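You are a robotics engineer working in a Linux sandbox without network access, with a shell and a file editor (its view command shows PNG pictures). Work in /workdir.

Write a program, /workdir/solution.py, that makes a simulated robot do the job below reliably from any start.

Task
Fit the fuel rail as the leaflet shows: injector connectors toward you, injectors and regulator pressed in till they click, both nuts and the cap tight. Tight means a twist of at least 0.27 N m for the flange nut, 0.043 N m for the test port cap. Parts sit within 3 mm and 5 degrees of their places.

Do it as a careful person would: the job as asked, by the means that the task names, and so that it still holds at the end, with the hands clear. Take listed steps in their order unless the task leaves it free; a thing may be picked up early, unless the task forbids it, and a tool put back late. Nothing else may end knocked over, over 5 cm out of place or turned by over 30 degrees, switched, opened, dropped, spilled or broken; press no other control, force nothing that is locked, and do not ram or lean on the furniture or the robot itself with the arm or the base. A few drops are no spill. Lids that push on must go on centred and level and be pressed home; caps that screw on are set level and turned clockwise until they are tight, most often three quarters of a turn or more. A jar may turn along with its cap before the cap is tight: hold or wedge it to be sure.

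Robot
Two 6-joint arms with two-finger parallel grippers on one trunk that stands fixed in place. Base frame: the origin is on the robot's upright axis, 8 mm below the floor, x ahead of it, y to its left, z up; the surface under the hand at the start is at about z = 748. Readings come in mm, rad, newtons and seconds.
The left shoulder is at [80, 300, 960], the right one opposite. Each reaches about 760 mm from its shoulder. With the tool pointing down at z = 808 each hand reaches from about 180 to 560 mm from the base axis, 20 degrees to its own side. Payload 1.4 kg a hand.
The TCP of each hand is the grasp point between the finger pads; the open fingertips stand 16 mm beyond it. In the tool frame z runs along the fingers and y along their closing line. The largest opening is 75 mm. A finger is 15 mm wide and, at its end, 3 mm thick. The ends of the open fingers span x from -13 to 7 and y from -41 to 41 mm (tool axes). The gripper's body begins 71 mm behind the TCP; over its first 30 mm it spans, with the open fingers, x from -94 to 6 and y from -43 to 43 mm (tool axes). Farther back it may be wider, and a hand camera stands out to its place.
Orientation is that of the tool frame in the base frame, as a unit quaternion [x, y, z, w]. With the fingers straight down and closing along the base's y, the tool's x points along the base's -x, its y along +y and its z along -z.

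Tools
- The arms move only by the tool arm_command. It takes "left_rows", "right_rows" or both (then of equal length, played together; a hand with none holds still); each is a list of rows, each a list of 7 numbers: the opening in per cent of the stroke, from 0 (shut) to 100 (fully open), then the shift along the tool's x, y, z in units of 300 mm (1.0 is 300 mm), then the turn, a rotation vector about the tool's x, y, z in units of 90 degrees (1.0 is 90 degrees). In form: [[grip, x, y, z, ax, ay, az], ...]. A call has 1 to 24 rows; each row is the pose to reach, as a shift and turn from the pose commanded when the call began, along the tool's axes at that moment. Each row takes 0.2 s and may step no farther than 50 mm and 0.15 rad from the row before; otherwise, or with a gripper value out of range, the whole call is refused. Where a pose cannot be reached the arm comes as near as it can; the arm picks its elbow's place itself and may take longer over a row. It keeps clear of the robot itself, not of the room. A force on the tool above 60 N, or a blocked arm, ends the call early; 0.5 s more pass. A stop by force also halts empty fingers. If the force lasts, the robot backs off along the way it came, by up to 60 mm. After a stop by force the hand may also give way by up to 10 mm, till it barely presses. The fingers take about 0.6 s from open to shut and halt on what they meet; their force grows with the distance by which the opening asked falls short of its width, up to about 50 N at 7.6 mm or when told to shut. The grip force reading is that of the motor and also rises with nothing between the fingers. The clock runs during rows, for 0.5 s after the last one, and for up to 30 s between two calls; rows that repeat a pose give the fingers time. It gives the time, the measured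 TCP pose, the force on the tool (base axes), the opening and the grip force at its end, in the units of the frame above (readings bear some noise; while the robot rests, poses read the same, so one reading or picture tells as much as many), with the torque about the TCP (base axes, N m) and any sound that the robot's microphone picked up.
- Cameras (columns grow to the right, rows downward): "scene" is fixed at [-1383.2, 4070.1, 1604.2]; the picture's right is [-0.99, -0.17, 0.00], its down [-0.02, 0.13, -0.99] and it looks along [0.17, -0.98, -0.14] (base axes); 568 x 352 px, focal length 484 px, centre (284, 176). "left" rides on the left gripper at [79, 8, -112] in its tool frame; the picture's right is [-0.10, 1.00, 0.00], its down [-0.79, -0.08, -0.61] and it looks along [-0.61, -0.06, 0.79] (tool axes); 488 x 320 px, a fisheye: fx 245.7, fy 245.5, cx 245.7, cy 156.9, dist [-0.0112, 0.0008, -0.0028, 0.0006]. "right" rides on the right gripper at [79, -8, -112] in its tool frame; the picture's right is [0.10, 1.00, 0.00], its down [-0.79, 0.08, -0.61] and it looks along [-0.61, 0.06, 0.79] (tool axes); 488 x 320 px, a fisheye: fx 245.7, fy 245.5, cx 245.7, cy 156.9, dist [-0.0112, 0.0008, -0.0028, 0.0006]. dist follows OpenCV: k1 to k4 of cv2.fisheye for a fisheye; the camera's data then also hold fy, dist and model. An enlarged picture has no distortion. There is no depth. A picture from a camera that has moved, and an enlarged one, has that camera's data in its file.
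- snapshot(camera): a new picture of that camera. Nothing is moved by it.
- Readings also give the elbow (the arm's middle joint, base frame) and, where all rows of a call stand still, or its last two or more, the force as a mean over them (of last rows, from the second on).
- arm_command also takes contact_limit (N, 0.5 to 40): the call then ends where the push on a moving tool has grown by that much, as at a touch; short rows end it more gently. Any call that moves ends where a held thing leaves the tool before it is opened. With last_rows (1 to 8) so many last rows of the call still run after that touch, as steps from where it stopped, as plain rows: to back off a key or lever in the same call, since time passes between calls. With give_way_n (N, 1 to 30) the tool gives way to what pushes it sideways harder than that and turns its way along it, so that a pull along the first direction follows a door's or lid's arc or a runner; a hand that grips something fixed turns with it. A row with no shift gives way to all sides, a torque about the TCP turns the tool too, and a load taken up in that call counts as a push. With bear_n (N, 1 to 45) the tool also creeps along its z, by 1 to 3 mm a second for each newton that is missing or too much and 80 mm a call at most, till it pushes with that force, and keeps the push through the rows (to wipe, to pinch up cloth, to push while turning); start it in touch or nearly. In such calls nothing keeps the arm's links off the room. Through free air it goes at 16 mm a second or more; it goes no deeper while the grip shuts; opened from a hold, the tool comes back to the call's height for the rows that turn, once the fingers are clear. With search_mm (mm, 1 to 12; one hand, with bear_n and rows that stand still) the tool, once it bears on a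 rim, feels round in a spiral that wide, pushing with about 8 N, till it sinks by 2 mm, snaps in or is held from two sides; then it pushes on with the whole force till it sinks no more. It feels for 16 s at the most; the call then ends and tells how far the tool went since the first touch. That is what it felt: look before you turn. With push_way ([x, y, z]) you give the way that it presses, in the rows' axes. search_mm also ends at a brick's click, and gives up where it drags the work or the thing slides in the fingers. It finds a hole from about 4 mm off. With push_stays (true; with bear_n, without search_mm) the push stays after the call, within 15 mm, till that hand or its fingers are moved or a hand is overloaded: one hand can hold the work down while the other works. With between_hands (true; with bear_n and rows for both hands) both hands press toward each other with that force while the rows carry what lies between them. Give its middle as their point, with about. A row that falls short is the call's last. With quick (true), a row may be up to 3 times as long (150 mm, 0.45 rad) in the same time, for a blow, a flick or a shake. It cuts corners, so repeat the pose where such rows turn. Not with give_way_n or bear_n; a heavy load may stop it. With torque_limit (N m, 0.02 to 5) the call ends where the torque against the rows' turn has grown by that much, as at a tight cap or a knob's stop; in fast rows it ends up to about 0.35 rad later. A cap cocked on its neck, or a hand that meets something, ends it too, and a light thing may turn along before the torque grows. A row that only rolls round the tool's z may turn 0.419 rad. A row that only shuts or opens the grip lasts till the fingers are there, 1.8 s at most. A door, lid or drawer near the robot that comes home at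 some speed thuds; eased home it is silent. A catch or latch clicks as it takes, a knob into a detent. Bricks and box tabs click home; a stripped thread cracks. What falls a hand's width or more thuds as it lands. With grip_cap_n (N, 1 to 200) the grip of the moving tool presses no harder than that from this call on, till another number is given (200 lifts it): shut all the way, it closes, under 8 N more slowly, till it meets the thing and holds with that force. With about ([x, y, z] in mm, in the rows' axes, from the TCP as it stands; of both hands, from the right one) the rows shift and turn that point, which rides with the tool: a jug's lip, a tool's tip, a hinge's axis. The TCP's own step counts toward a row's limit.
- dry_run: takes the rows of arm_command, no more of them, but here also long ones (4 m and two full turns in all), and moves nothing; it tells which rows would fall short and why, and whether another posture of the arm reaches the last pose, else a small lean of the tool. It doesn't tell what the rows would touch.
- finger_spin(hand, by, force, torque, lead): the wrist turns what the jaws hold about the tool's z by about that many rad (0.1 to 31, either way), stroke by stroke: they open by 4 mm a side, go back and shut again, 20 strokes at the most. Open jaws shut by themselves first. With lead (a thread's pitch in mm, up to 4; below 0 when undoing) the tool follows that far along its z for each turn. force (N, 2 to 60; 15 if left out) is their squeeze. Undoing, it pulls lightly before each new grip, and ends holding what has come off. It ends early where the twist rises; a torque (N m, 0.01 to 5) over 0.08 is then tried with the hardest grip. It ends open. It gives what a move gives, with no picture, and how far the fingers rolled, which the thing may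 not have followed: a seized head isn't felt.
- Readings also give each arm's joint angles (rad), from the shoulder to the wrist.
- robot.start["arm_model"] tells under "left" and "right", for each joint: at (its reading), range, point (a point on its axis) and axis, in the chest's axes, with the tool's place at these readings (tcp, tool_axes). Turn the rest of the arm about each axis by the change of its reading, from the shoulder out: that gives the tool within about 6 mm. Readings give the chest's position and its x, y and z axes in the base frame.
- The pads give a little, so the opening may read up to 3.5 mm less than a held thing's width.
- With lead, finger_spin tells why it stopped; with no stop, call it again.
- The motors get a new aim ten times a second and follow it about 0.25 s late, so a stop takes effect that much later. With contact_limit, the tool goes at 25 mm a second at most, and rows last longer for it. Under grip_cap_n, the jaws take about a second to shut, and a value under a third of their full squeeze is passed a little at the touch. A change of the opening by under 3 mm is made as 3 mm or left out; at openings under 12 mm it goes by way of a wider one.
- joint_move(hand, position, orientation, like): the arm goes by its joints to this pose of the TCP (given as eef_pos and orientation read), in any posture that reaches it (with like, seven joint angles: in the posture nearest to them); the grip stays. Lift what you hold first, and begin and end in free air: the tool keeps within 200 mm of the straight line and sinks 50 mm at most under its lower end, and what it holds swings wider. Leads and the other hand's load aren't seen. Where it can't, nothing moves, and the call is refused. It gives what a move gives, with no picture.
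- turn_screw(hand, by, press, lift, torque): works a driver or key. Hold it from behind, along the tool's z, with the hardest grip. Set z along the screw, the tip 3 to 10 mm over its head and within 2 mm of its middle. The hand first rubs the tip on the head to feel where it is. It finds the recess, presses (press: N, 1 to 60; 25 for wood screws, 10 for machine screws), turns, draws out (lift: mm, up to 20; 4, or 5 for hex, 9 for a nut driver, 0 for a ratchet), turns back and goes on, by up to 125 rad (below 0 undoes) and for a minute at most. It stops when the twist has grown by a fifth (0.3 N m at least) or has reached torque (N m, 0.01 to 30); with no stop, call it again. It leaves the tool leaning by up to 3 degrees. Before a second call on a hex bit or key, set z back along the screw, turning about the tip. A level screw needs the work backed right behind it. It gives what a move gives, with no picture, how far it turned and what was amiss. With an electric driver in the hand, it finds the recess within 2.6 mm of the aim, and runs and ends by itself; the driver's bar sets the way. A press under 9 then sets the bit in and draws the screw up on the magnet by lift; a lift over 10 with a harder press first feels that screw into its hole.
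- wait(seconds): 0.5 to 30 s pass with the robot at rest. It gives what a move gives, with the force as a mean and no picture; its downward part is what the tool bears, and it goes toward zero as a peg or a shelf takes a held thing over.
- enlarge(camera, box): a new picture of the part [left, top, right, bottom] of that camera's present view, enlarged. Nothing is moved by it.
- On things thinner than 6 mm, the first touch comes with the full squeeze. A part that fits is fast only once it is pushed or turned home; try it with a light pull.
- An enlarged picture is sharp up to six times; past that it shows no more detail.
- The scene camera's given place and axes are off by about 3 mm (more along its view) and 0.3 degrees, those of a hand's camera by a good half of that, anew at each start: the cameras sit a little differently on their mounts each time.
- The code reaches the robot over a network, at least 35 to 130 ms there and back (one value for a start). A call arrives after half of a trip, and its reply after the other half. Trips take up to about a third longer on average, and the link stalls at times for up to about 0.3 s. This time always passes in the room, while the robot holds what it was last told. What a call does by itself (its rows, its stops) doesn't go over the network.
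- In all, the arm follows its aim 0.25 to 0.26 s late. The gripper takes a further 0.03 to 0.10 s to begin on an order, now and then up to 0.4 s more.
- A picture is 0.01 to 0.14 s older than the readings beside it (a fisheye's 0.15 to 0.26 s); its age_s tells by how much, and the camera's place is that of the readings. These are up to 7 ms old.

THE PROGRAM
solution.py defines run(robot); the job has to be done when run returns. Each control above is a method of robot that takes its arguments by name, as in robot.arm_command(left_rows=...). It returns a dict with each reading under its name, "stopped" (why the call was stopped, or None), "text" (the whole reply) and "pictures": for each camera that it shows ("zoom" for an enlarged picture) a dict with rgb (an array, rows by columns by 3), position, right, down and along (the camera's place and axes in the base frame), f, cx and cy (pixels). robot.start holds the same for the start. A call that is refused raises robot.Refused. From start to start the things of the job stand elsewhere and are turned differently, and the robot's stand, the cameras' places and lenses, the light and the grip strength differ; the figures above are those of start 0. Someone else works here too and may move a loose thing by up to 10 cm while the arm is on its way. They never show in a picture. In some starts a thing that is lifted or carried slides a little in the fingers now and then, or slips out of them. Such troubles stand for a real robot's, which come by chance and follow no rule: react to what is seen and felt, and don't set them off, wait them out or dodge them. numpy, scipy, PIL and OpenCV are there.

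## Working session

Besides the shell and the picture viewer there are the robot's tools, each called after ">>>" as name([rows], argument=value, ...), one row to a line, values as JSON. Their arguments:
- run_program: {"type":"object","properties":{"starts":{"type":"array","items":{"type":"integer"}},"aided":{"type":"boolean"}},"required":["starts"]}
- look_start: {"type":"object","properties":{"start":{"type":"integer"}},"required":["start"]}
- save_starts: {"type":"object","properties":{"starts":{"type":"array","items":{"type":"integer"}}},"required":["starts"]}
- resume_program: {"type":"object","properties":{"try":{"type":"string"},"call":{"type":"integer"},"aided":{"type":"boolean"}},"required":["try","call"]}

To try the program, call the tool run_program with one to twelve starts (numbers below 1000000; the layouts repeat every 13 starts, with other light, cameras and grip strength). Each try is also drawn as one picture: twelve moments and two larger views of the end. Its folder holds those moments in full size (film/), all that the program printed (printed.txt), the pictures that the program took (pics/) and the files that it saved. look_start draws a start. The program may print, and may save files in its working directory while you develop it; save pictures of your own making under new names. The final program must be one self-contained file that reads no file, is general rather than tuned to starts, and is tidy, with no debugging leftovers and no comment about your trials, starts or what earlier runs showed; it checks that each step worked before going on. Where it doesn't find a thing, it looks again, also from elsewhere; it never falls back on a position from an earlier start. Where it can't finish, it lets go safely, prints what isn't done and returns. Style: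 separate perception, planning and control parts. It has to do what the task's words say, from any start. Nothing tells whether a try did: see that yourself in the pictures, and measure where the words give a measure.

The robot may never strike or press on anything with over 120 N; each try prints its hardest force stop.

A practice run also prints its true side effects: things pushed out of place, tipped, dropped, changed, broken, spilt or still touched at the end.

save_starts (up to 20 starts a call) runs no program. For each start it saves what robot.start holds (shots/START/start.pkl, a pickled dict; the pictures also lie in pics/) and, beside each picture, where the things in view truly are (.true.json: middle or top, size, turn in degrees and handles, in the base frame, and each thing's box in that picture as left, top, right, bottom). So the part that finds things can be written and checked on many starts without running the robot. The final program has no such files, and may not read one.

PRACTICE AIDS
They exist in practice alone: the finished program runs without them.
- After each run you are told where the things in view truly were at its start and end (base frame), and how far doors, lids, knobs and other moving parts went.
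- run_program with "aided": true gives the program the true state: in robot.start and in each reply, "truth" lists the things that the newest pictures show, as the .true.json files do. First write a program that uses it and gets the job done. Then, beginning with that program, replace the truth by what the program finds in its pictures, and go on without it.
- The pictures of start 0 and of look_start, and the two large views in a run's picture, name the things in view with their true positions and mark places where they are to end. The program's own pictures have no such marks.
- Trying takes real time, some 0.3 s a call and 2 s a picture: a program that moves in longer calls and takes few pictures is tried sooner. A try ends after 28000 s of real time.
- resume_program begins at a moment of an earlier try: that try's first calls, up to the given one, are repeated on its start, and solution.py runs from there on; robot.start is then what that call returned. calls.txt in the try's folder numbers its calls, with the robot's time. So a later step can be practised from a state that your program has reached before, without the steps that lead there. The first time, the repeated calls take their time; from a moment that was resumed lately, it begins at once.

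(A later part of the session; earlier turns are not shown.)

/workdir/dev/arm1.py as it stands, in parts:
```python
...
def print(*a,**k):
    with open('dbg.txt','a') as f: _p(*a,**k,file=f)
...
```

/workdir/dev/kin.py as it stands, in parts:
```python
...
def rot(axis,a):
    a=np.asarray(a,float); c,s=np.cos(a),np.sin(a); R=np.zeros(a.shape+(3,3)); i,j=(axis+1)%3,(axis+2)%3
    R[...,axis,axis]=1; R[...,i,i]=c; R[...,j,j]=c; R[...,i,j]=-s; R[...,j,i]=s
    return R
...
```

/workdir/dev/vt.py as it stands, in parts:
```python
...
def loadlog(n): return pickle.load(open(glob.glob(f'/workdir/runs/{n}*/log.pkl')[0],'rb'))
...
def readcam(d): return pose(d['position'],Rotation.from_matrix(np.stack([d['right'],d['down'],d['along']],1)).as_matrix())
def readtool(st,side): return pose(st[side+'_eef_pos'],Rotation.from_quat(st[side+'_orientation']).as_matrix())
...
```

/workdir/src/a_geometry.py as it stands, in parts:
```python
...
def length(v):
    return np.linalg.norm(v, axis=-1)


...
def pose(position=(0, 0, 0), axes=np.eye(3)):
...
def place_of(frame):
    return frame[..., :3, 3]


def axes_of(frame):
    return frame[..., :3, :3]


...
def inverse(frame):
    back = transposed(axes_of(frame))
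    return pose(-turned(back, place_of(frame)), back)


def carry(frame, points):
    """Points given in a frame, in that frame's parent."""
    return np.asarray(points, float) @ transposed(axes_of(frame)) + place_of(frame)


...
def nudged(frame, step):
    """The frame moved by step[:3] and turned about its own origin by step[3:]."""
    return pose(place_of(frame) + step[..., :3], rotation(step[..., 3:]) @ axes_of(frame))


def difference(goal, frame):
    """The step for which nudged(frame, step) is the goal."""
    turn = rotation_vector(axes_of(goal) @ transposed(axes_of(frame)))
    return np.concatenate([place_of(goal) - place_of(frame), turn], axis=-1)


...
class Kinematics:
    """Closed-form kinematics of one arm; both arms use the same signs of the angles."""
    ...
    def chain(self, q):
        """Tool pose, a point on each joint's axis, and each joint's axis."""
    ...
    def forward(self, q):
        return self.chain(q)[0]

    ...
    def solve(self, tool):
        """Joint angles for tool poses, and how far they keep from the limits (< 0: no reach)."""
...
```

View /workdir/pics/o1.png

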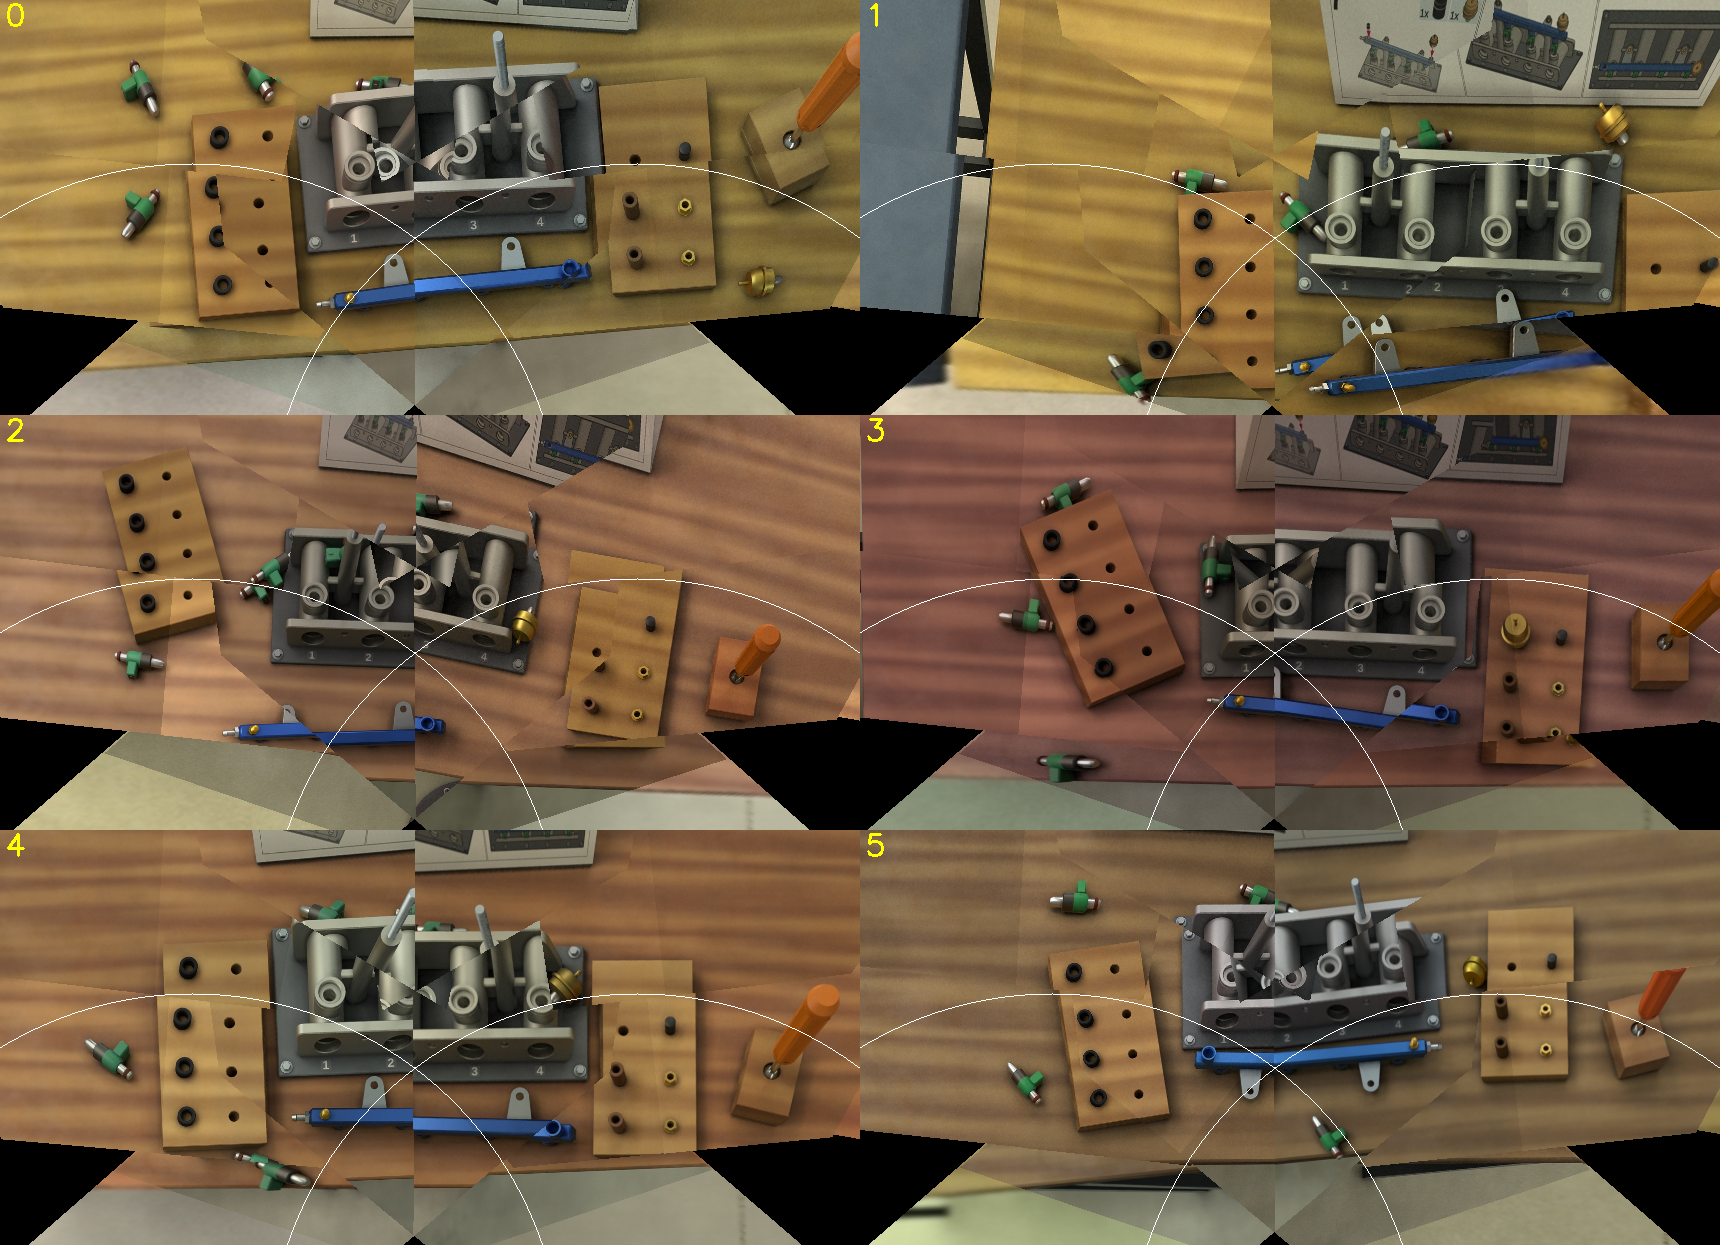

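View /workdir/pics/o2.png

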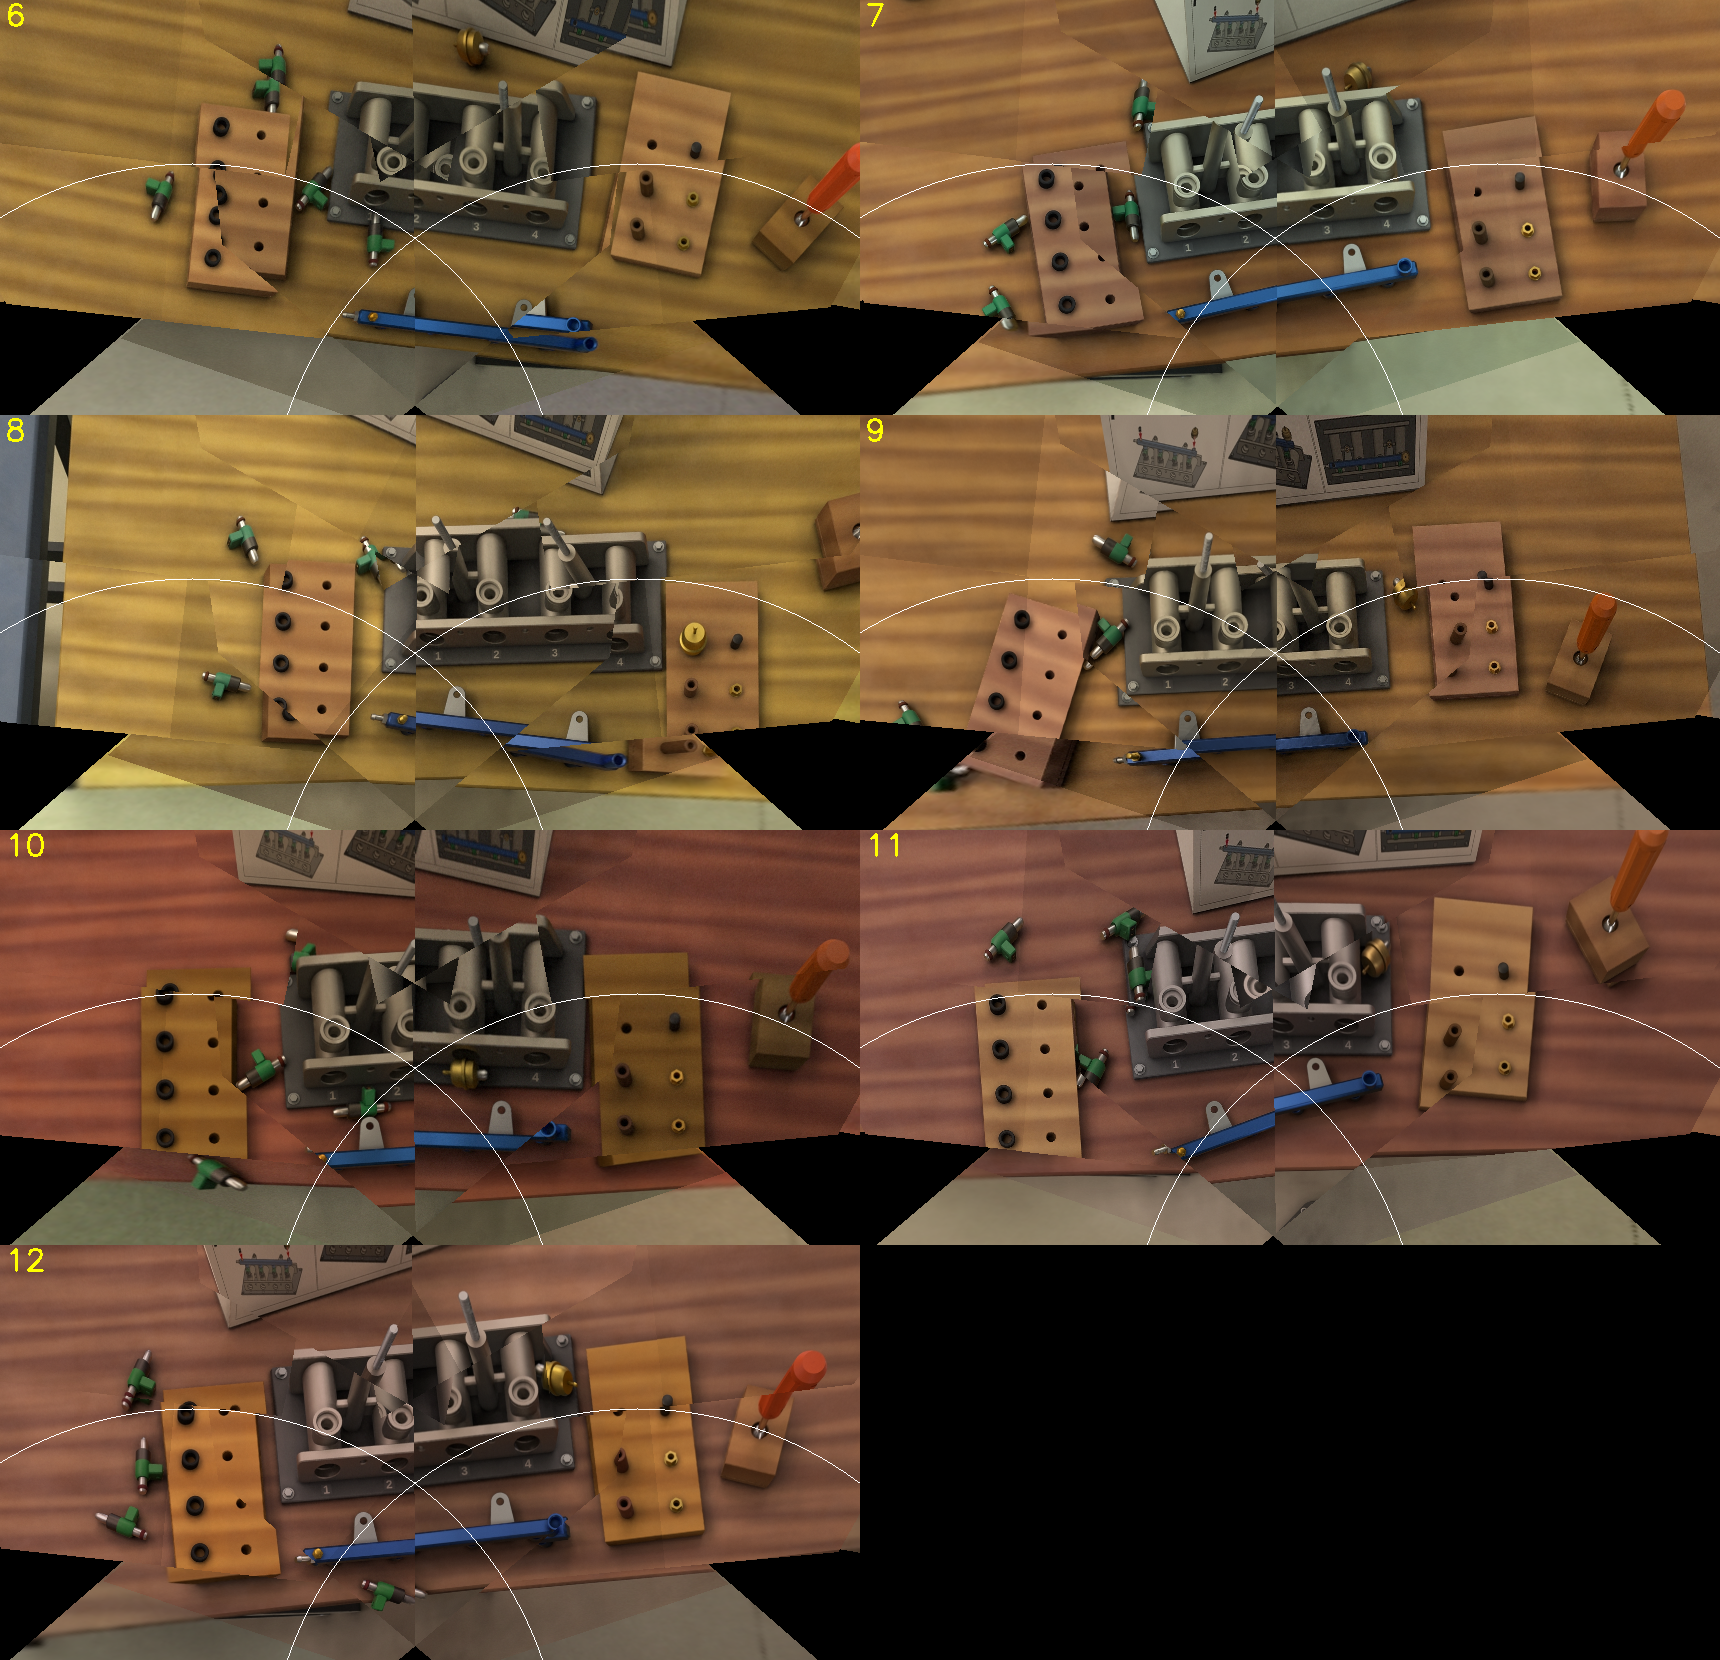

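```bash
cd /workdir && python3 - <<'E'
import pickle,numpy as np
L=pickle.load(open('runs/009_start0/log.pkl','rb'))
e=[x for x in L if x['kind']=='move'][5]
for k,v in e.items(): print(k, v if k!='truth' else '...')
e=[x for x in L if x['kind']=='pic'][3]
print({k:v for k,v in e['pic'].items() if k!='rgb'})
print(e['truth'])
s=pickle.load(open('shots/0/start.pkl','rb'))
print(s.keys()); print(s['arm_model']['left'])
E
```

```text
kind move
side left
cmd (array([ 423.84987402,   53.99912946, 1011.02413499]), array([[-0.30659148,  0.86757095,  0.39156392],
       [ 0.83018482,  0.44496356, -0.33585799],
       [-0.46561232,  0.22209923, -0.85666627]]))
stopped None
text t: 11.3
left_eef_pos: [425.5, 54.4, 1011.9]
left_orientation: [0.526, 0.806, -0.031, 0.27]
left_force: [-4.0, 4.4, -3.1]
left_mean force: [-3.05, 2.69, -2.03]
left_wrist_torque: [0.0, -0.11, 0.02]
left_width: 74.9
left_grip_force: 0.1
left_joint angles: [0.628, 0.291, 0.0, 1.422, 0.88, 1.538, -0.518]
left_elbow: [136.9, 243.8, 1213.0]
right_eef_pos: [330.8, -331.3, 1000.4]
right_orientation: [0.005, 1.0, -0.005, 0.0]
right_force: [-1.2, 0.0, -1.8]
right_mean force: [-1.68, 0.37, -1.89]
right_wrist_torque: [-0.05, -0.03, -0.06]
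right_width: 74.9
right_grip_force: 0.1
right_joint angles: [-0.096, 0.171, 0.0, 1.559, 1.412, 1.581, -0.086]
right_elbow: [124.0, -306.0, 1219.9]
left joints allow a turn about the tool's z of: [1.571, -2.618]
chest position: [0.1, -0.0, 960.2]
chest axes: [[1.0, 0.0, 0.0], [0.0, 1.0, 0.0], [0.0, 0.0, 1.0]]
t 11.3
left_eef_pos [425.5, 54.4, 1011.9]
left_orientation [0.526, 0.806, -0.031, 0.27]
left_force [-4.0, 4.4, -3.1]
left_mean force [-3.05, 2.69, -2.03]
left_wrist_torque [0.0, -0.11, 0.02]
left_width 74.9
left_grip_force 0.1
left_joint angles [0.628, 0.291, 0.0, 1.422, 0.88, 1.538, -0.518]
left_elbow [136.9, 243.8, 1213.0]
right_eef_pos [330.8, -331.3, 1000.4]
right_orientation [0.005, 1.0, -0.005, 0.0]
right_force [-1.2, 0.0, -1.8]
right_mean force [-1.68, 0.37, -1.89]
right_wrist_torque [-0.05, -0.03, -0.06]
right_width 74.9
right_grip_force 0.1
right_joint angles [-0.096, 0.171, 0.0, 1.559, 1.412, 1.581, -0.086]
right_elbow [124.0, -306.0, 1219.9]
left joints allow a turn about the tool's z of [1.571, -2.618]
chest position [0.1, -0.0, 960.2]
chest axes [[1.0, 0.0, 0.0], [0.0, 1.0, 0.0], [0.0, 0.0, 1.0]]
truth ...
{'position': array([ 373.4,  225.4, 1033.3]), 'right': array([0.8816, 0.4216, 0.2122]), 'down': array([-0.0409, -0.3796,  0.9242]), 'along': array([ 0.4702, -0.8235, -0.3174]), 'f': 245.7, 'cx': 245.7, 'cy': 156.9, 'fy': 245.5, 'dist': array([-0.0112,  0.0008, -0.0028,  0.0006]), 'model': 'fisheye', 'age_s': 0.198}
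[{'name': 'injector seal', 'centre': [448.0, 273.0, 783.0], 'size': [24.0, 24.0, 11.0], 'yaw': -88.0, 'tilt': 0, 'foot_top_z': [777.0, 788.0]}, {'name': 'injector seal', 'centre': [512.0, 275.0, 783.0], 'size': [24.0, 24.0, 11.0], 'yaw': -88.0, 'tilt': 0, 'foot_top_z': [777.0, 788.0]}, {'name': 'injector seal', 'centre': [576.0, 277.0, 783.0], 'size': [24.0, 24.0, 11.0], 'yaw': -88.0, 'tilt': 0, 'foot_top_z': [777.0, 788.0]}, {'name': 'fuel rail', 'centre': [411.0, -49.0, 773.0], 'size': [383.0, 69.0, 49.0], 'yaw': -85.0, 'tilt': 0, 'foot_top_z': [748.0, 798.0]}, {'name': 'rail spacer', 'centre': [414.0, -302.0, 783.0], 'size': [19.0, 19.0, 27.0], 'yaw': -87.0, 'tilt': 0, 'foot_top_z': [770.0, 797.0]}, {'name': 'rail spacer', 'centre': [478.0, -300.0, 783.0], 'size': [19.0, 19.0, 27.0], 'yaw': -87.0, 'tilt': 0, 'foot_top_z': [770.0, 797.0]}, {'name': 'green injector', 'centre': [504.0, 381.0, 759.0], 'size': [22.0, 40.0, 79.0], 'yaw': 49.0, 'tilt': 90, 'foot_top_z': [747.0, 771.0]}, {'name': 'green injector', 'centre': [663.0, 49.0, 768.0], 'size': [22.0, 40.0, 79.0], 'yaw': -10.0, 'tilt': 101, 'foot_top_z': [739.0, 797.0]}, {'name': 'green injector', 'centre': [665.0, 383.0, 759.0], 'size': [22.0, 40.0, 79.0], 'yaw': 112.0, 'tilt': 90, 'foot_top_z': [747.0, 771.0]}, {'name': 'green injector', 'centre': [682.0, 211.0, 759.0], 'size': [22.0, 40.0, 79.0], 'yaw': -63.0, 'tilt': 90, 'foot_top_z': [747.0, 771.0]}, {'name': 'flange nut', 'centre': [417.0, -371.0, 774.0], 'size': [19.0, 19.0, 9.0], 'yaw': -87.0, 'tilt': 0, 'foot_top_z': [770.0, 779.0]}, {'name': 'flange nut', 'centre': [481.0, -368.0, 774.0], 'size': [19.0, 19.0, 9.0], 'yaw': -87.0, 'tilt': 0, 'foot_top_z': [770.0, 779.0]}, {'name': 'pressure regulator', 'centre': [384.0, -466.0, 768.0], 'size': [40.0, 40.0, 57.0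], 'yaw': 94.0, 'tilt': 90, 'foot_top_z': [748.0, 788.0]}, {'name': 'test port cap', 'centre': [550.0, -365.0, 778.0], 'size': [15.0, 15.0, 17.0], 'yaw': -87.0, 'tilt': 0, 'foot_top_z': [770.0, 787.0]}, {'name': 'injector block', 'centre': [482.0, 236.0, 763.0], 'size': [139.0, 267.0, 29.0], 'yaw': -88.0, 'tilt': 0, 'foot_top_z': [748.0, 777.0]}, {'name': 'rail parts block', 'centre': [511.0, -332.0, 763.0], 'size': [139.0, 267.0, 30.0], 'yaw': -87.0, 'tilt': 0, 'foot_top_z': [748.0, 778.0]}]
dict_keys(['stopped', 'text', 't', 'left_eef_pos', 'left_orientation', 'left_force', 'left_wrist_torque', 'left_width', 'left_grip_force', 'left_joint angles', 'left_elbow', 'right_eef_pos', 'right_orientation', 'right_force', 'right_wrist_torque', 'right_width', 'right_grip_force', 'right_joint angles', 'right_elbow', 'chest position', 'chest axes', 'pictures', 'arm_model'])
{'at': [-0.00105, 0.47037, 0.0, 1.62036, 1.04249, 1.57952, -0.00681], 'range': [[-2.58309, 3.01942], [-1.53589, 2.05949], [0.0, 0.0], [0.03491, 3.05433], [-1.53589, 1.53589], [0.03491, 3.10669], [-2.05949, 2.05949]], 'point': [[60.0, 300.0, -40.9], [80.0, 300.0, 0.0], [80.0, 300.0, 0.0], [199.6, 300.1, 235.3], [442.1, 300.4, 165.7], [482.2, 300.4, 92.0], [443.0, 300.7, 56.4]], 'axis': [[0.0, 0.0, -1.0], [-0.001, 1.0, 0.0], [0.0, 0.0, 0.0], [-0.001, 1.0, 0.0], [-0.001, 1.0, 0.0], [1.0, 0.001, 0.0085], [-0.0085, -0.0087, 0.9999]], 'slides': [False, False, False, False, False, False, False], 'tcp': [400.1, 302.1, -75.0], 'tool_axes': [[-0.9999, 0.0059, -0.0084], [0.0058, 0.9999, 0.0087], [0.0085, 0.0087, -0.9999]]}
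```

```bash
cd /workdir && cat > dev/cal1.py <<'E'
exec(open('/workdir/dev/vt.py').read())
from scipy.optimize import least_squares
L=loadlog('009'); P=[e for e in L if e['kind']=='pic']
D,F=pickle.load(open('/workdir/dev/fit3.pkl','rb'))
# attach joint history
hist={'left':[], 'right':[]}; k=0
for e in L:
    if e['kind']=='move':
        kin=Kinematics(e['side']); hist[e['side']].append(kin.solve(pose(*e['cmd']))[0])
    else: e['hist']=list(hist[e['side']])
S=[]
for i,fr,info in F:
    e=P[i+1]; kin=Kinematics(e['side']); T=readtool(e['state'],e['side']); C=readcam(e['pic'])
    qj=np.array(e['state'][e['side']+'_joint angles']); sg=kin.sign
    q=np.array([-sg*qj[0],qj[1],qj[3]-np.pi/2,qj[4],sg*(qj[5]-np.pi/2),-sg*qj[6]])
    S.append(dict(side=e['side'],kin=kin,q=q,T=T,C=C,M=fr,info=info,hist=e['hist'],qs=kin.solve(T)[0]))
for side in ('left','right'):
    A=[s for s in S if s['side']==side]
    E=np.array([difference(inverse(s['T'])@s['C'],pose()) for s in A]); print(side,len(A),E.mean(0),E.std(0)*[1,1,1,57,57,57])
    print(' fk-T',np.abs([difference(s['kin'].forward(s['q']),s['T']) for s in A]).max(0), 'qs-q',np.std([s['qs']-s['q'] for s in A],0)*1000)
    Ms=np.array([difference(s['M'],pose([524,-54,748],rot(2,.04))) for s in A])*[1,1,1,57.3,57.3,57.3]; print(' M mean',Ms.mean(0),'sd',Ms.std(0))
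    print(' sd info',np.median([np.sqrt(np.diag(np.linalg.inv(s['info']))) for s in A],0)*[1,1,1,57.3,57.3,57.3])
    print(' q range',np.min([s['q'] for s in A],0),np.max([s['q'] for s in A],0))
pickle.dump([{k:v for k,v in s.items() if k!='kin'} for s in S],open('/workdir/dev/cal1.pkl','wb'))
E
python3 dev/cal1.py
```

```text
left 34 [  79.79    6.31 -112.63   -0.5    -0.55    1.6 ] [0.16 0.23 0.24 0.06 0.06 0.07]
 fk-T [0.63 0.61 0.76 0.   0.   0.  ] qs-q [0.74 1.37 2.27 1.75 1.16 1.05]
 M mean [ 4.76 -2.68  3.68 -1.75  1.1   2.36] sd [3.02 3.11 2.43 0.26 1.64 0.28]
 sd info [0.05 0.03 0.05 0.02 0.01 0.01]
 q range [-0.94  0.14 -0.89  0.7  -0.31 -1.4 ] [-0.17  0.83  0.12  1.44  0.49  1.  ]
right 34 [  79.26   -6.42 -113.66   -0.53   -0.48    1.41] [0.2  0.18 0.13 0.06 0.08 0.05]
 fk-T [0.52 0.54 0.6  0.   0.   0.  ] qs-q [0.71 1.48 2.37 2.02 1.01 0.97]
 M mean [ 3.6  16.62 14.27  1.54 -1.05  1.6 ] sd [3.28 9.78 3.09 0.57 2.24 0.39]
 sd info [0.05 0.03 0.05 0.02 0.02 0.01]
 q range [ 0.   -0.12 -0.82  0.61 -0.41 -1.43] [0.72 0.76 0.38 1.43 0.47 1.89]
```

```bash
cd /workdir && cat > dev/cal2.py <<'E'
exec(open('/workdir/dev/vt.py').read())
from scipy.optimize import least_squares
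S=pickle.load(open('/workdir/dev/cal1.pkl','rb'))
def prep(side):
    A=[s for s in S if s['side']==side]; kin=Kinematics(side)
    Es=np.array([inverse(s['T'])@s['C'] for s in A]); E=pose(place_of(Es).mean(0),Rotation.from_matrix(axes_of(Es)).mean().as_matrix())
    C=np.array([s['C'] for s in A]); q=kin.solve(C@inverse(E))[0]
    CM=inverse(C)@np.array([s['M'] for s in A])
    dirn=[]
    for s,qq in zip(A,q):
        h=s['hist']; prev=[x for x in h if np.abs(x-h[-1]).max()>1e-4]
        dirn.append(np.sign(h[-1]-prev[-1]) if prev else np.zeros(6))
    lag=np.array([s['hist'][-1] for s in A])-q
    return dict(kin=kin,E=E,q=q,CM=CM,dirn=np.array(dirn),lag=lag,info=np.array([s['info'] for s in A]),qj=np.array([s['q'] for s in A]))
def gravity(kin,q):
    tool,pts,ax=kin.chain(q)
    coms=[(1,(pts[:,1]+pts[:,2])/2,1.3),(2,(pts[:,2]+pts[:,3])/2,.9),(3,(pts[:,3]+pts[:,4])/2,.4),(4,pts[:,4],.35),(5,carry(tool,np.array([-44,0,-100.])[None,None])[:,0] if False else place_of(tool)+axes_of(tool)@np.array([-35,0,-100.]),.8)]
    tau=np.zeros(q.shape)
    for last,c,m in coms:
        for j in range(last+1): tau[:,j]+=dot(ax[:,j],np.cross(c-pts[:,j],[0,0,-9.81*m]))/1000
    return tau
AR={s:prep(s) for s in('left','right')}
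for a in AR.values(): a['tau']=gravity(a['kin'],a['q'])
def run(feats,scale=True,show=True,sig=None):
    nf=len(feats)
    def res(x,raw=False):
        M=nudged(pose([524,-54,748],rot(2,.04)),x[:6]); sc=1+x[6]*scale; out=[]
        for k,(side,a) in enumerate(AR.items()):
            p=x[7+k*(6+6*nf):7+(k+1)*(6+6*nf)]
            dq=sum(p[6+6*j:12+6*j]*f(a) for j,f in enumerate(feats.values()))
            cam=a['kin'].forward(a['q']+dq)@nudged(a['E'],p[:6]); CM=a['CM'].copy(); CM[:,:3,3]*=sc
            d=difference(cam@CM,M); 
            out.append(d if raw else np.r_[(d/np.r_[[.3]*3,[.002]*3]).ravel(),p[:3]/2,p[3:6]/.004,p[6:]/.05])
        return out if raw else np.r_[np.concatenate(out),x[3:5]/.0001,x[6]]
    r=least_squares(res,np.zeros(7+2*(6+6*nf)),loss='soft_l1',x_scale='jac'); x=r.x
    print('==',list(feats),'cost %.0f'%r.cost,'M',x[:3],x[3:6]*57.3,'scale %.4f'%x[6])
    for k,d in enumerate(res(x,True)):
        p=x[7+k*(6+6*nf):7+(k+1)*(6+6*nf)]
        print(' rms',1.48*np.median(np.abs(d),0)*[1,1,1,57.3,57.3,57.3],'cam',p[:3],p[3:6]*57.3)
        if show:
            for j,n in enumerate(feats): print('    ',n,p[6+6*j:12+6*j]*57.3)
    return x,res(x,True)
one=lambda a:np.ones_like(a['q'])
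if __name__=='__main__':
    run(dict(o=one))
    run(dict(o=one,g=lambda a:a['tau']))
    run(dict(o=one,g=lambda a:a['tau'],d=lambda a:a['dirn']))
    run(dict(o=one,q=lambda a:a['q']))
    run(dict(o=one,g=lambda a:a['tau'],q=lambda a:a['q']))
    run(dict(o=one,g=lambda a:a['tau'],q=lambda a:a['q'],d=lambda a:a['dirn']))
    print(AR['left']['tau'].min(0),AR['left']['tau'].max(0))
E
python3 dev/cal2.py
```

```text
== ['o'] cost 1736 M [-6.58 -7.83  2.69] [-0.    0.   -1.48] scale -0.0024
 rms [1.48 0.78 1.08 0.14 0.18 0.17] cam [ 1.74 -0.8  -7.04] [-0.12  0.13  0.04]
     o [-1.54  0.54  0.2  -0.66  0.7   2.86]
 rms [1.33 1.32 0.78 0.2  0.36 0.18] cam [-1.34 -1.79  0.81] [-0.   -0.2   0.05]
     o [-1.22  0.13  0.91  2.15 -0.92  1.63]
== ['o', 'g'] cost 1718 M [-7.93 -9.4  -0.22] [-0.    0.   -1.71] scale -0.0031
 rms [1.63 0.73 0.94 0.13 0.18 0.16] cam [ 2.22 -0.87 -4.25] [-0.12  0.1   0.04]
     o [-1.72  0.33  1.71 -1.05  0.67  2.89]
     g [ 0.    0.   -0.21  0.4   0.66  3.37]
 rms [1.68 1.3  0.77 0.23 0.23 0.12] cam [-0.89 -1.38  1.33] [ 0.07 -0.26  0.04]
     o [-1.35 -0.36  3.6   1.47 -0.84  1.77]
     g [-0.    0.01 -0.29 -0.04  0.72  8.27]
== ['o', 'g', 'd'] cost 1596 M [-7.42 -7.53  2.62] [-0.    0.   -1.52] scale -0.0064
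 rms [1.18 0.77 0.49 0.11 0.15 0.11] cam [ 1.96 -0.66 -3.58] [-0.1   0.02  0.03]
     o [-1.61  0.16  0.54 -0.49  0.7   2.82]
     g [-0.    0.03 -0.1   0.48  0.41  1.56]
     d [-0.06 -0.09 -0.02 -0.04 -0.11 -0.09]
 rms [1.52 0.92 0.72 0.18 0.27 0.17] cam [-2.13 -1.76  1.62] [ 0.06 -0.34  0.05]
     o [-1.06  0.09  1.89  2.06 -0.92  1.81]
     g [ 0.    0.   -0.13 -0.08  0.65  1.13]
     d [-0.08 -0.04 -0.01 -0.05 -0.1  -0.1 ]
== ['o', 'q'] cost 1709 M [-7.18 -6.05  3.4 ] [ 0.    0.   -1.43] scale -0.0070
 rms [1.54 0.72 1.13 0.14 0.16 0.19] cam [ 1.53 -0.86 -4.21] [-0.09  0.08  0.04]
     o [-1.51  0.18  0.3   0.01  0.7   2.88]
     q [-0.13 -0.1  -0.31 -0.42 -0.37 -0.12]
 rms [1.65 1.29 0.76 0.24 0.34 0.15] cam [-1.6  -1.16  1.97] [ 0.07 -0.25  0.04]
     o [-0.82  0.14  0.76  1.77 -0.85  1.8 ]
     q [-0.51  0.34  0.4   0.44 -0.41 -0.24]
== ['o', 'g', 'q'] cost 1696 M [-9.01 -5.29  7.82] [-0.   0.  -1.4] scale -0.0092
 rms [1.7  0.75 0.84 0.12 0.18 0.18] cam [ 1.31 -0.96 -5.4 ] [-0.1   0.05  0.04]
     o [-1.54 -0.57  2.81  1.8   0.71  2.82]
     g [ 0.    0.11 -0.53 -0.47 -0.34  1.  ]
     q [-0.1  -1.09 -0.59 -1.43 -0.47 -0.1 ]
 rms [1.45 1.21 0.74 0.23 0.4  0.15] cam [-1.9  -1.02  0.77] [ 0.14 -0.34  0.04]
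     o [-0.63  2.27 -1.66  4.17 -0.86  1.96]
     g [-0.   -0.38  0.38 -1.31 -1.66  2.79]
     q [-0.51  2.49 -0.26 -0.82 -1.07 -0.19]
== ['o', 'g', 'q', 'd'] cost 1584 M [-7.67 -6.46  4.3 ] [-0.    0.   -1.46] scale -0.0068
 rms [1.18 0.77 0.56 0.12 0.17 0.11] cam [ 1.76 -0.6  -3.93] [-0.1  -0.02  0.03]
     o [-1.52 -0.52  1.47 -0.29  0.71  2.83]
     g [ 0.    0.12 -0.27  0.58 -0.56  0.44]
     q [ 0.04 -0.56  0.02 -0.04 -0.43 -0.05]
     d [-0.06 -0.09 -0.02 -0.05 -0.11 -0.08]
 rms [1.62 0.82 0.6  0.19 0.31 0.17] cam [-2.36 -1.34  0.83] [ 0.1  -0.24  0.04]
     o [-0.93  2.73 -3.03  3.2  -0.89  1.86]
     g [ 0.   -0.47  0.74 -1.18  2.2  -0.16]
     q [-0.1   3.26 -0.29 -0.54  0.77 -0.11]
     d [-0.07 -0.04 -0.   -0.04 -0.1  -0.08]
[ 0.    6.42  4.93  0.29 -0.18 -0.02] [ 0.   11.06  5.72  0.78  0.12  0.02]
```

```bash
cd /workdir && cat > dev/cal3.py <<'E'
__name__='x'
exec(open('/workdir/dev/cal2.py').read())
x,R=run(dict(o=one,g=lambda a:a['tau'],d=lambda a:a['dirn']))
for (side,a),r in zip(AR.items(),R):
    for k in range(len(r)): print(side[0],k,r[k]*[1,1,1,57.3,57.3,57.3],a['dirn'][k].astype(int),(a['lag'][k]*57.3).round(1),'%.0f'%length(place_of(a['CM'][k])))
E
python3 dev/cal3.py
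```

```text
== ['o', 'g', 'd'] cost 1596 M [-7.42 -7.53  2.62] [-0.    0.   -1.52] scale -0.0064
 rms [1.18 0.77 0.49 0.11 0.15 0.11] cam [ 1.96 -0.66 -3.58] [-0.1   0.02  0.03]
     o [-1.61  0.16  0.54 -0.49  0.7   2.82]
     g [-0.    0.03 -0.1   0.48  0.41  1.56]
     d [-0.06 -0.09 -0.02 -0.04 -0.11 -0.09]
 rms [1.52 0.92 0.72 0.18 0.27 0.17] cam [-2.13 -1.76  1.62] [ 0.06 -0.34  0.05]
     o [-1.06  0.09  1.89  2.06 -0.92  1.81]
     g [ 0.    0.   -0.13 -0.08  0.65  1.13]
     d [-0.08 -0.04 -0.01 -0.05 -0.1  -0.1 ]
l 0 [-0.01  0.57 -0.24 -0.04  0.04 -0.05] [-1  1 -1 -1 -1  1] [ 0.1 -0.1  0.4 -0.6 -0.8  0.7] 496
l 1 [-0.42 -0.09 -0.88 -0.13  0.15 -0.03] [-1 -1  1 -1  1  1] [-0.1 -0.2  0.1 -0.5  0.2  0.3] 429
l 2 [ 0.3   1.12 -0.25 -0.11  0.07  0.02] [-1 -1  1  1  1 -1] [-0.1 -0.2  0.1  0.7  0.5 -0.9] 432
l 3 [-1.3  -1.34  0.41 -0.24  0.08 -0.04] [-1  1 -1  1 -1  1] [ 0.1  0.2 -0.3  0.5 -0.5 -0.2] 424
l 4 [-0.76 -1.06 -0.02 -0.12  0.04 -0.15] [-1  1 -1  1  1 -1] [-0.1  0.4 -0.7  0.9  0.5 -0.6] 441
l 5 [-0.46 -0.91 -0.01 -0.08 -0.04 -0.19] [ 1  1 -1  1 -1  1] [ 0.2  0.5 -0.7  0.9 -0.5  0.8] 461
l 6 [ 0.78  0.34 -0.22 -0.1   0.01  0.13] [-1  1 -1 -1 -1  1] [ 0.3  0.4 -0.8  0.  -0.5  0.7] 367
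l 7 [ 0.15  0.3  -0.11 -0.16  0.01  0.03] [ 1 -1 -1  1 -1 -1] [ 0.2 -0.2 -0.6  1.  -0.6 -0.2] 413
l 8 [ 2.34 -0.13 -0.15 -0.04 -0.4  -0.03] [ 1  1 -1 -1  1  1] [ 0.1 -0.2  0.6 -0.7  0.4  0.4] 390
l 9 [-0.31  0.43  0.03 -0.07 -0.1  -0.07] [ 1 -1  1  1 -1 -1] [ 0.  -0.2  0.8  0.  -0.6 -0.3] 470
l 10 [ 1.28  0.09 -0.08 -0.18 -0.47  0.03] [ 1  1 -1  1 -1  1] [-0.1  0.8 -1.2  0.3 -0.6  0.5] 470
l 11 [-0.37 -0.21 -0.39  0.01 -0.16 -0.2 ] [ 1 -1  1 -1 -1  1] [-0.   0.1 -0.7 -0.2 -0.6  0.2] 500
l 12 [ 0.8  -0.87 -0.16  0.03 -0.05 -0.11] [-1  1 -1  1  1 -1] [ 0.  -0.   0.4  0.3  0.4 -0.3] 456
l 13 [ 1.54  0.47  0.07 -0.06 -0.06  0.1 ] [-1  1 -1 -1 -1  1] [-0.   1.2 -1.8  0.2 -0.4  0.3] 379
l 14 [0.8  0.29 0.02 0.02 0.1  0.22] [-1 -1  1 -1  1 -1] [ 0.2  0.1 -0.7 -0.4  0.3 -0.1] 380
l 15 [-5.51 -0.84  0.23  0.59  5.02  0.09] [ 1  1  1  1  1 -1] [ 0.1  0.3 -0.8  1.2  0.4 -0.5] 360
l 16 [-3.18  1.1  -1.75  0.66  5.08  0.5 ] [-1  1 -1  1  1  1] [-0.1  0.1  0.3  0.4  0.6  0.5] 362
l 17 [ 2.45  0.89 -0.08  0.03 -0.18  0.19] [-1 -1  1 -1 -1  1] [ 0.  -0.4 -0.2 -0.1  0.3  0.3] 377
l 18 [-0.05 -1.03  0.12 -0.19  0.16  0.13] [ 1  1  1 -1 -1  1] [ 0.2  0.4 -0.9  0.2 -0.7  0.5] 340
l 19 [ 0.63  0.71 -0.53  0.06  0.2   0.05] [ 1 -1  1  1  1 -1] [ 0.1 -0.3  0.2  0.3  0.4 -0.4] 408
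l 20 [ 1.12  0.28 -0.66  0.03 -0.02 -0.  ] [ 1  1 -1 -1  1 -1] [ 0.2 -0.   0.3 -0.6  0.5 -0.3] 379
l 21 [-0.   -0.18  1.07  0.08  0.03 -0.02] [-1 -1  1  1  1 -1] [ 0.1 -0.1 -0.6  0.5  0.6 -0.3] 376
l 22 [ 1.29  0.25  0.51 -0.09  0.09  0.07] [-1  1 -1  1  1 -1] [-0.1  0.2 -0.2  0.6  0.7 -0.5] 383
l 23 [-2.69 -1.65  7.6  -0.17 -2.51 -0.08] [-1 -1  1  1  1 -1] [-0.1 -0.2 -0.1  0.7  0.7 -0.7] 402
l 24 [ 1.1   0.18  0.71 -0.01  0.05  0.06] [ 1 -1 -1  1 -1  1] [ 0.1 -0.5  0.3  0.1 -0.4  0.6] 432
l 25 [-0.48 -1.48 -0.03 -0.06  0.18 -0.11] [ 1 -1  1 -1 -1  1] [ 0.1 -0.5  0.3 -0.7 -0.6  0.3] 406
l 26 [ 1.4   0.76 -0.38  0.02  0.11  0.09] [ 1  1 -1 -1  1 -1] [-0.1  0.6 -1.  -0.   0.5 -0.4] 368
l 27 [ 0.03 -0.04  0.75  0.02  0.    0.08] [-1  1  1 -1 -1  1] [ 0.1  0.4 -0.4 -0.1  0.2  0.5] 355
l 28 [-1.22 -0.5   0.8  -0.02  0.24 -0.02] [-1 -1  1  1  1 -1] [ 0.1 -0.2 -0.1  0.3  0.4 -0.3] 421
l 29 [-5.04 -0.82  7.75 -0.35 -2.59 -0.5 ] [-1 -1  1  1  1  1] [ 0.3 -0.2  0.   0.4  0.5  0.8] 461
l 30 [ 0.21 -0.18  0.48 -0.01 -0.03 -0.15] [ 1  1 -1  1 -1 -1] [-0.   0.3 -0.2  0.4 -0.6 -0.5] 424
l 31 [-5.59  0.63 -0.28  0.33  5.11  0.01] [ 1  1 -1  1  1 -1] [ 0.1  0.5 -0.7  0.7  0.2 -0.3] 419
l 32 [-2.6   0.13  0.99 -0.11  2.42  0.04] [-1  1 -1  1  1 -1] [ 0.2 -0.2  1.1 -0.3  0.3 -0.2] 388
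l 33 [-0.11 -0.54 -0.47 -0.11  0.2  -0.15] [ 1 -1  1 -1 -1  1] [-0.1 -0.3  0.4 -0.8 -0.3  0.3] 429
r 0 [-0.74 -1.4   0.24  0.01  1.42 -0.19] [ 1  1 -1 -1 -1 -1] [ 0.1 -0.1  0.4 -1.  -0.6 -0.6] 412
r 1 [ 1.14  0.25 -0.07  0.11 -0.17  0.02] [-1  1  1 -1  1  1] [-0.2 -0.3  0.5 -0.8  0.7  0.3] 391
r 2 [-5.58  2.24 -0.6   0.14  4.68  0.24] [-1  1 -1  1 -1 -1] [-0.3  0.2 -0.6  0.6 -0.3 -0.6] 384
r 3 [ 0.94 -0.76 -0.92  0.09 -0.06 -0.13] [ 1 -1 -1  1 -1 -1] [ 0.   0.2 -0.7  0.8 -0.5 -0.4] 409
r 4 [ 1.32 -0.48 -0.12  0.11 -0.14  0.02] [-1 -1  1 -1  1  1] [ 0.1 -0.5  0.  -0.5  0.4  0.8] 434
r 5 [-6.61 -0.06  0.28 -0.16  4.63  0.1 ] [-1  1  1 -1 -1  1] [-0.1  0.2  0.2 -0.7 -0.3  0.5] 394
r 6 [-0.76  0.02 -0.04 -0.06  1.37  0.09] [ 1  1 -1  1 -1  1] [ 0.1  0.2 -0.1 -0.1 -0.5  0.5] 373
r 7 [-5.25  1.    0.58  0.07  5.18  0.21] [ 1  1 -1  1 -1 -1] [-0.   0.   0.3  0.2 -0.3 -0.8] 339
r 8 [-5.93 -0.11  2.19 -0.04  5.59  0.12] [-1 -1  1 -1 -1 -1] [-0.  -0.3  0.3 -0.7 -0.3 -0.7] 328
r 9 [  1.72 -53.39  -6.02  -1.84   3.29  -1.67] [ 1  1 -1  1  1  1] [ 0.1  0.4 -0.5  0.6  0.5  0.7] 384
r 10 [-3.82 -0.05  1.2  -0.33  4.81 -0.22] [-1 -1  1  1 -1  1] [ 0.1 -0.4  0.3  0.3 -0.7  0.6] 379
r 11 [-5.17  0.71  1.4  -0.28  4.61 -0.11] [ 1 -1  1 -1 -1  1] [ 0.1 -0.8  1.  -1.2 -0.5  0.7] 386
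r 12 [-0.86 -0.55  1.08 -0.14  1.37 -0.21] [-1 -1  1 -1 -1 -1] [-0.1 -0.5  0.8 -1.  -0.5 -0.5] 377
r 13 [ 1.35 -0.81 -0.45 -0.03 -0.09 -0.01] [-1 -1  1 -1 -1 -1] [-0.1 -0.2 -0.1 -0.3 -0.5 -0.5] 372
r 14 [ 0.24  0.23 -0.18  0.08 -0.01 -0.02] [ 1 -1  1 -1 -1 -1] [ 0.1  0.  -0.5 -0.1 -0.7 -0.4] 393
r 15 [-0.11  0.1  -0.34  0.06  0.04 -0.  ] [ 1 -1  1 -1  1 -1] [ 0.2 -0.4  0.1 -0.2  0.4 -0.6] 459
r 16 [-0.25  0.46  0.41  0.16 -0.01 -0.07] [-1  1 -1 -1  1  1] [-0.3  0.3 -0.8 -0.1  1.   0.4] 401
r 17 [ 0.6   0.94  0.53  0.19 -0.04  0.06] [-1 -1  1  1 -1  1] [ 0.3 -0.3  0.1  0.3  0.1  1. ] 403
r 18 [ 0.78 -1.03 -0.07  0.07  0.03 -0.13] [ 1  1  1 -1 -1  1] [ 0.2  0.5 -0.2 -0.5 -0.5  0.8] 373
r 19 [ 0.27 -0.11  1.2   0.13  0.03 -0.19] [ 1 -1 -1  1 -1  1] [ 0.2 -0.1 -0.3  0.7 -0.6  0.8] 409
r 20 [ 1.04  1.16 -0.11  0.12 -0.17  0.02] [-1  1 -1  1  1 -1] [ 0.1  0.  -0.1  0.5  0.2 -0.5] 385
r 21 [ 1.6   0.76  1.41  0.21 -0.21 -0.2 ] [ 1  1 -1 -1  1 -1] [-0.  -0.3  0.4 -0.8  0.4 -0.4] 347
r 22 [ 0.24  3.28  0.61  0.2  -0.18  0.16] [-1 -1 -1 -1  1  1] [-0.1 -0.1 -0.1 -0.5  0.8  0.5] 340
r 23 [-5.42  4.7  -1.8   1.    5.36  0.53] [-1 -1  1  1  1 -1] [ 0.2 -0.9  0.9  0.1  0.4 -0.5] 374
r 24 [ 1.01 -0.34  0.43  0.13 -0.24  0.03] [-1  1  1  1 -1 -1] [-0.  -0.1 -0.3  0.4 -0.5 -0.8] 405
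r 25 [ 0.85  0.25 -0.2   0.26 -0.15 -0.07] [ 1 -1  1 -1  1 -1] [ 0.  -0.3  0.  -0.6  0.5 -0.3] 388
r 26 [ 0.85 -0.69 -0.91 -0.06 -0.15  0.16] [-1 -1  1  1  1  1] [-0.2 -0.4  0.2 -0.3  0.9  0.4] 446
r 27 [-0.24 -2.02 -1.21 -0.06  0.03  0.01] [-1  1 -1  1  1 -1] [-0.   0.4 -0.3  0.4  0.7 -0.7] 435
r 28 [-0.53 -0.35 -0.69  0.12 -0.18  0.12] [ 1 -1  1 -1  1 -1] [ 0.  -0.1 -0.5 -0.1  0.6 -0.6] 389
r 29 [-4.03  1.36 -0.12 -0.12  4.34 -0.04] [ 1  1 -1 -1 -1  1] [-0.1 -0.   0.4 -0.8 -0.4  0.5] 355
r 30 [-1.28  2.63 -1.94  1.41  4.26  0.98] [ 1 -1  1 -1  1 -1] [-0.2 -0.5  0.6 -1.   0.5  0.2] 345
r 31 [-5.43 -0.26  0.   -0.05  4.78 -0.13] [-1  1 -1  1 -1 -1] [-0.1 -0.3  0.7 -0.2 -0.4 -0.8] 363
r 32 [ 1.09 -0.53  0.25  0.13 -0.03  0.08] [-1  1 -1  1  1 -1] [-0.   0.2  0.   0.5  0.7 -0.7] 394
r 33 [ 0.63 -0.12 -0.02 -0.03 -0.05  0.01] [ 1 -1  1 -1 -1  1] [ 0.1 -0.2 -0.2 -0.1 -0.7  0.7] 341
```

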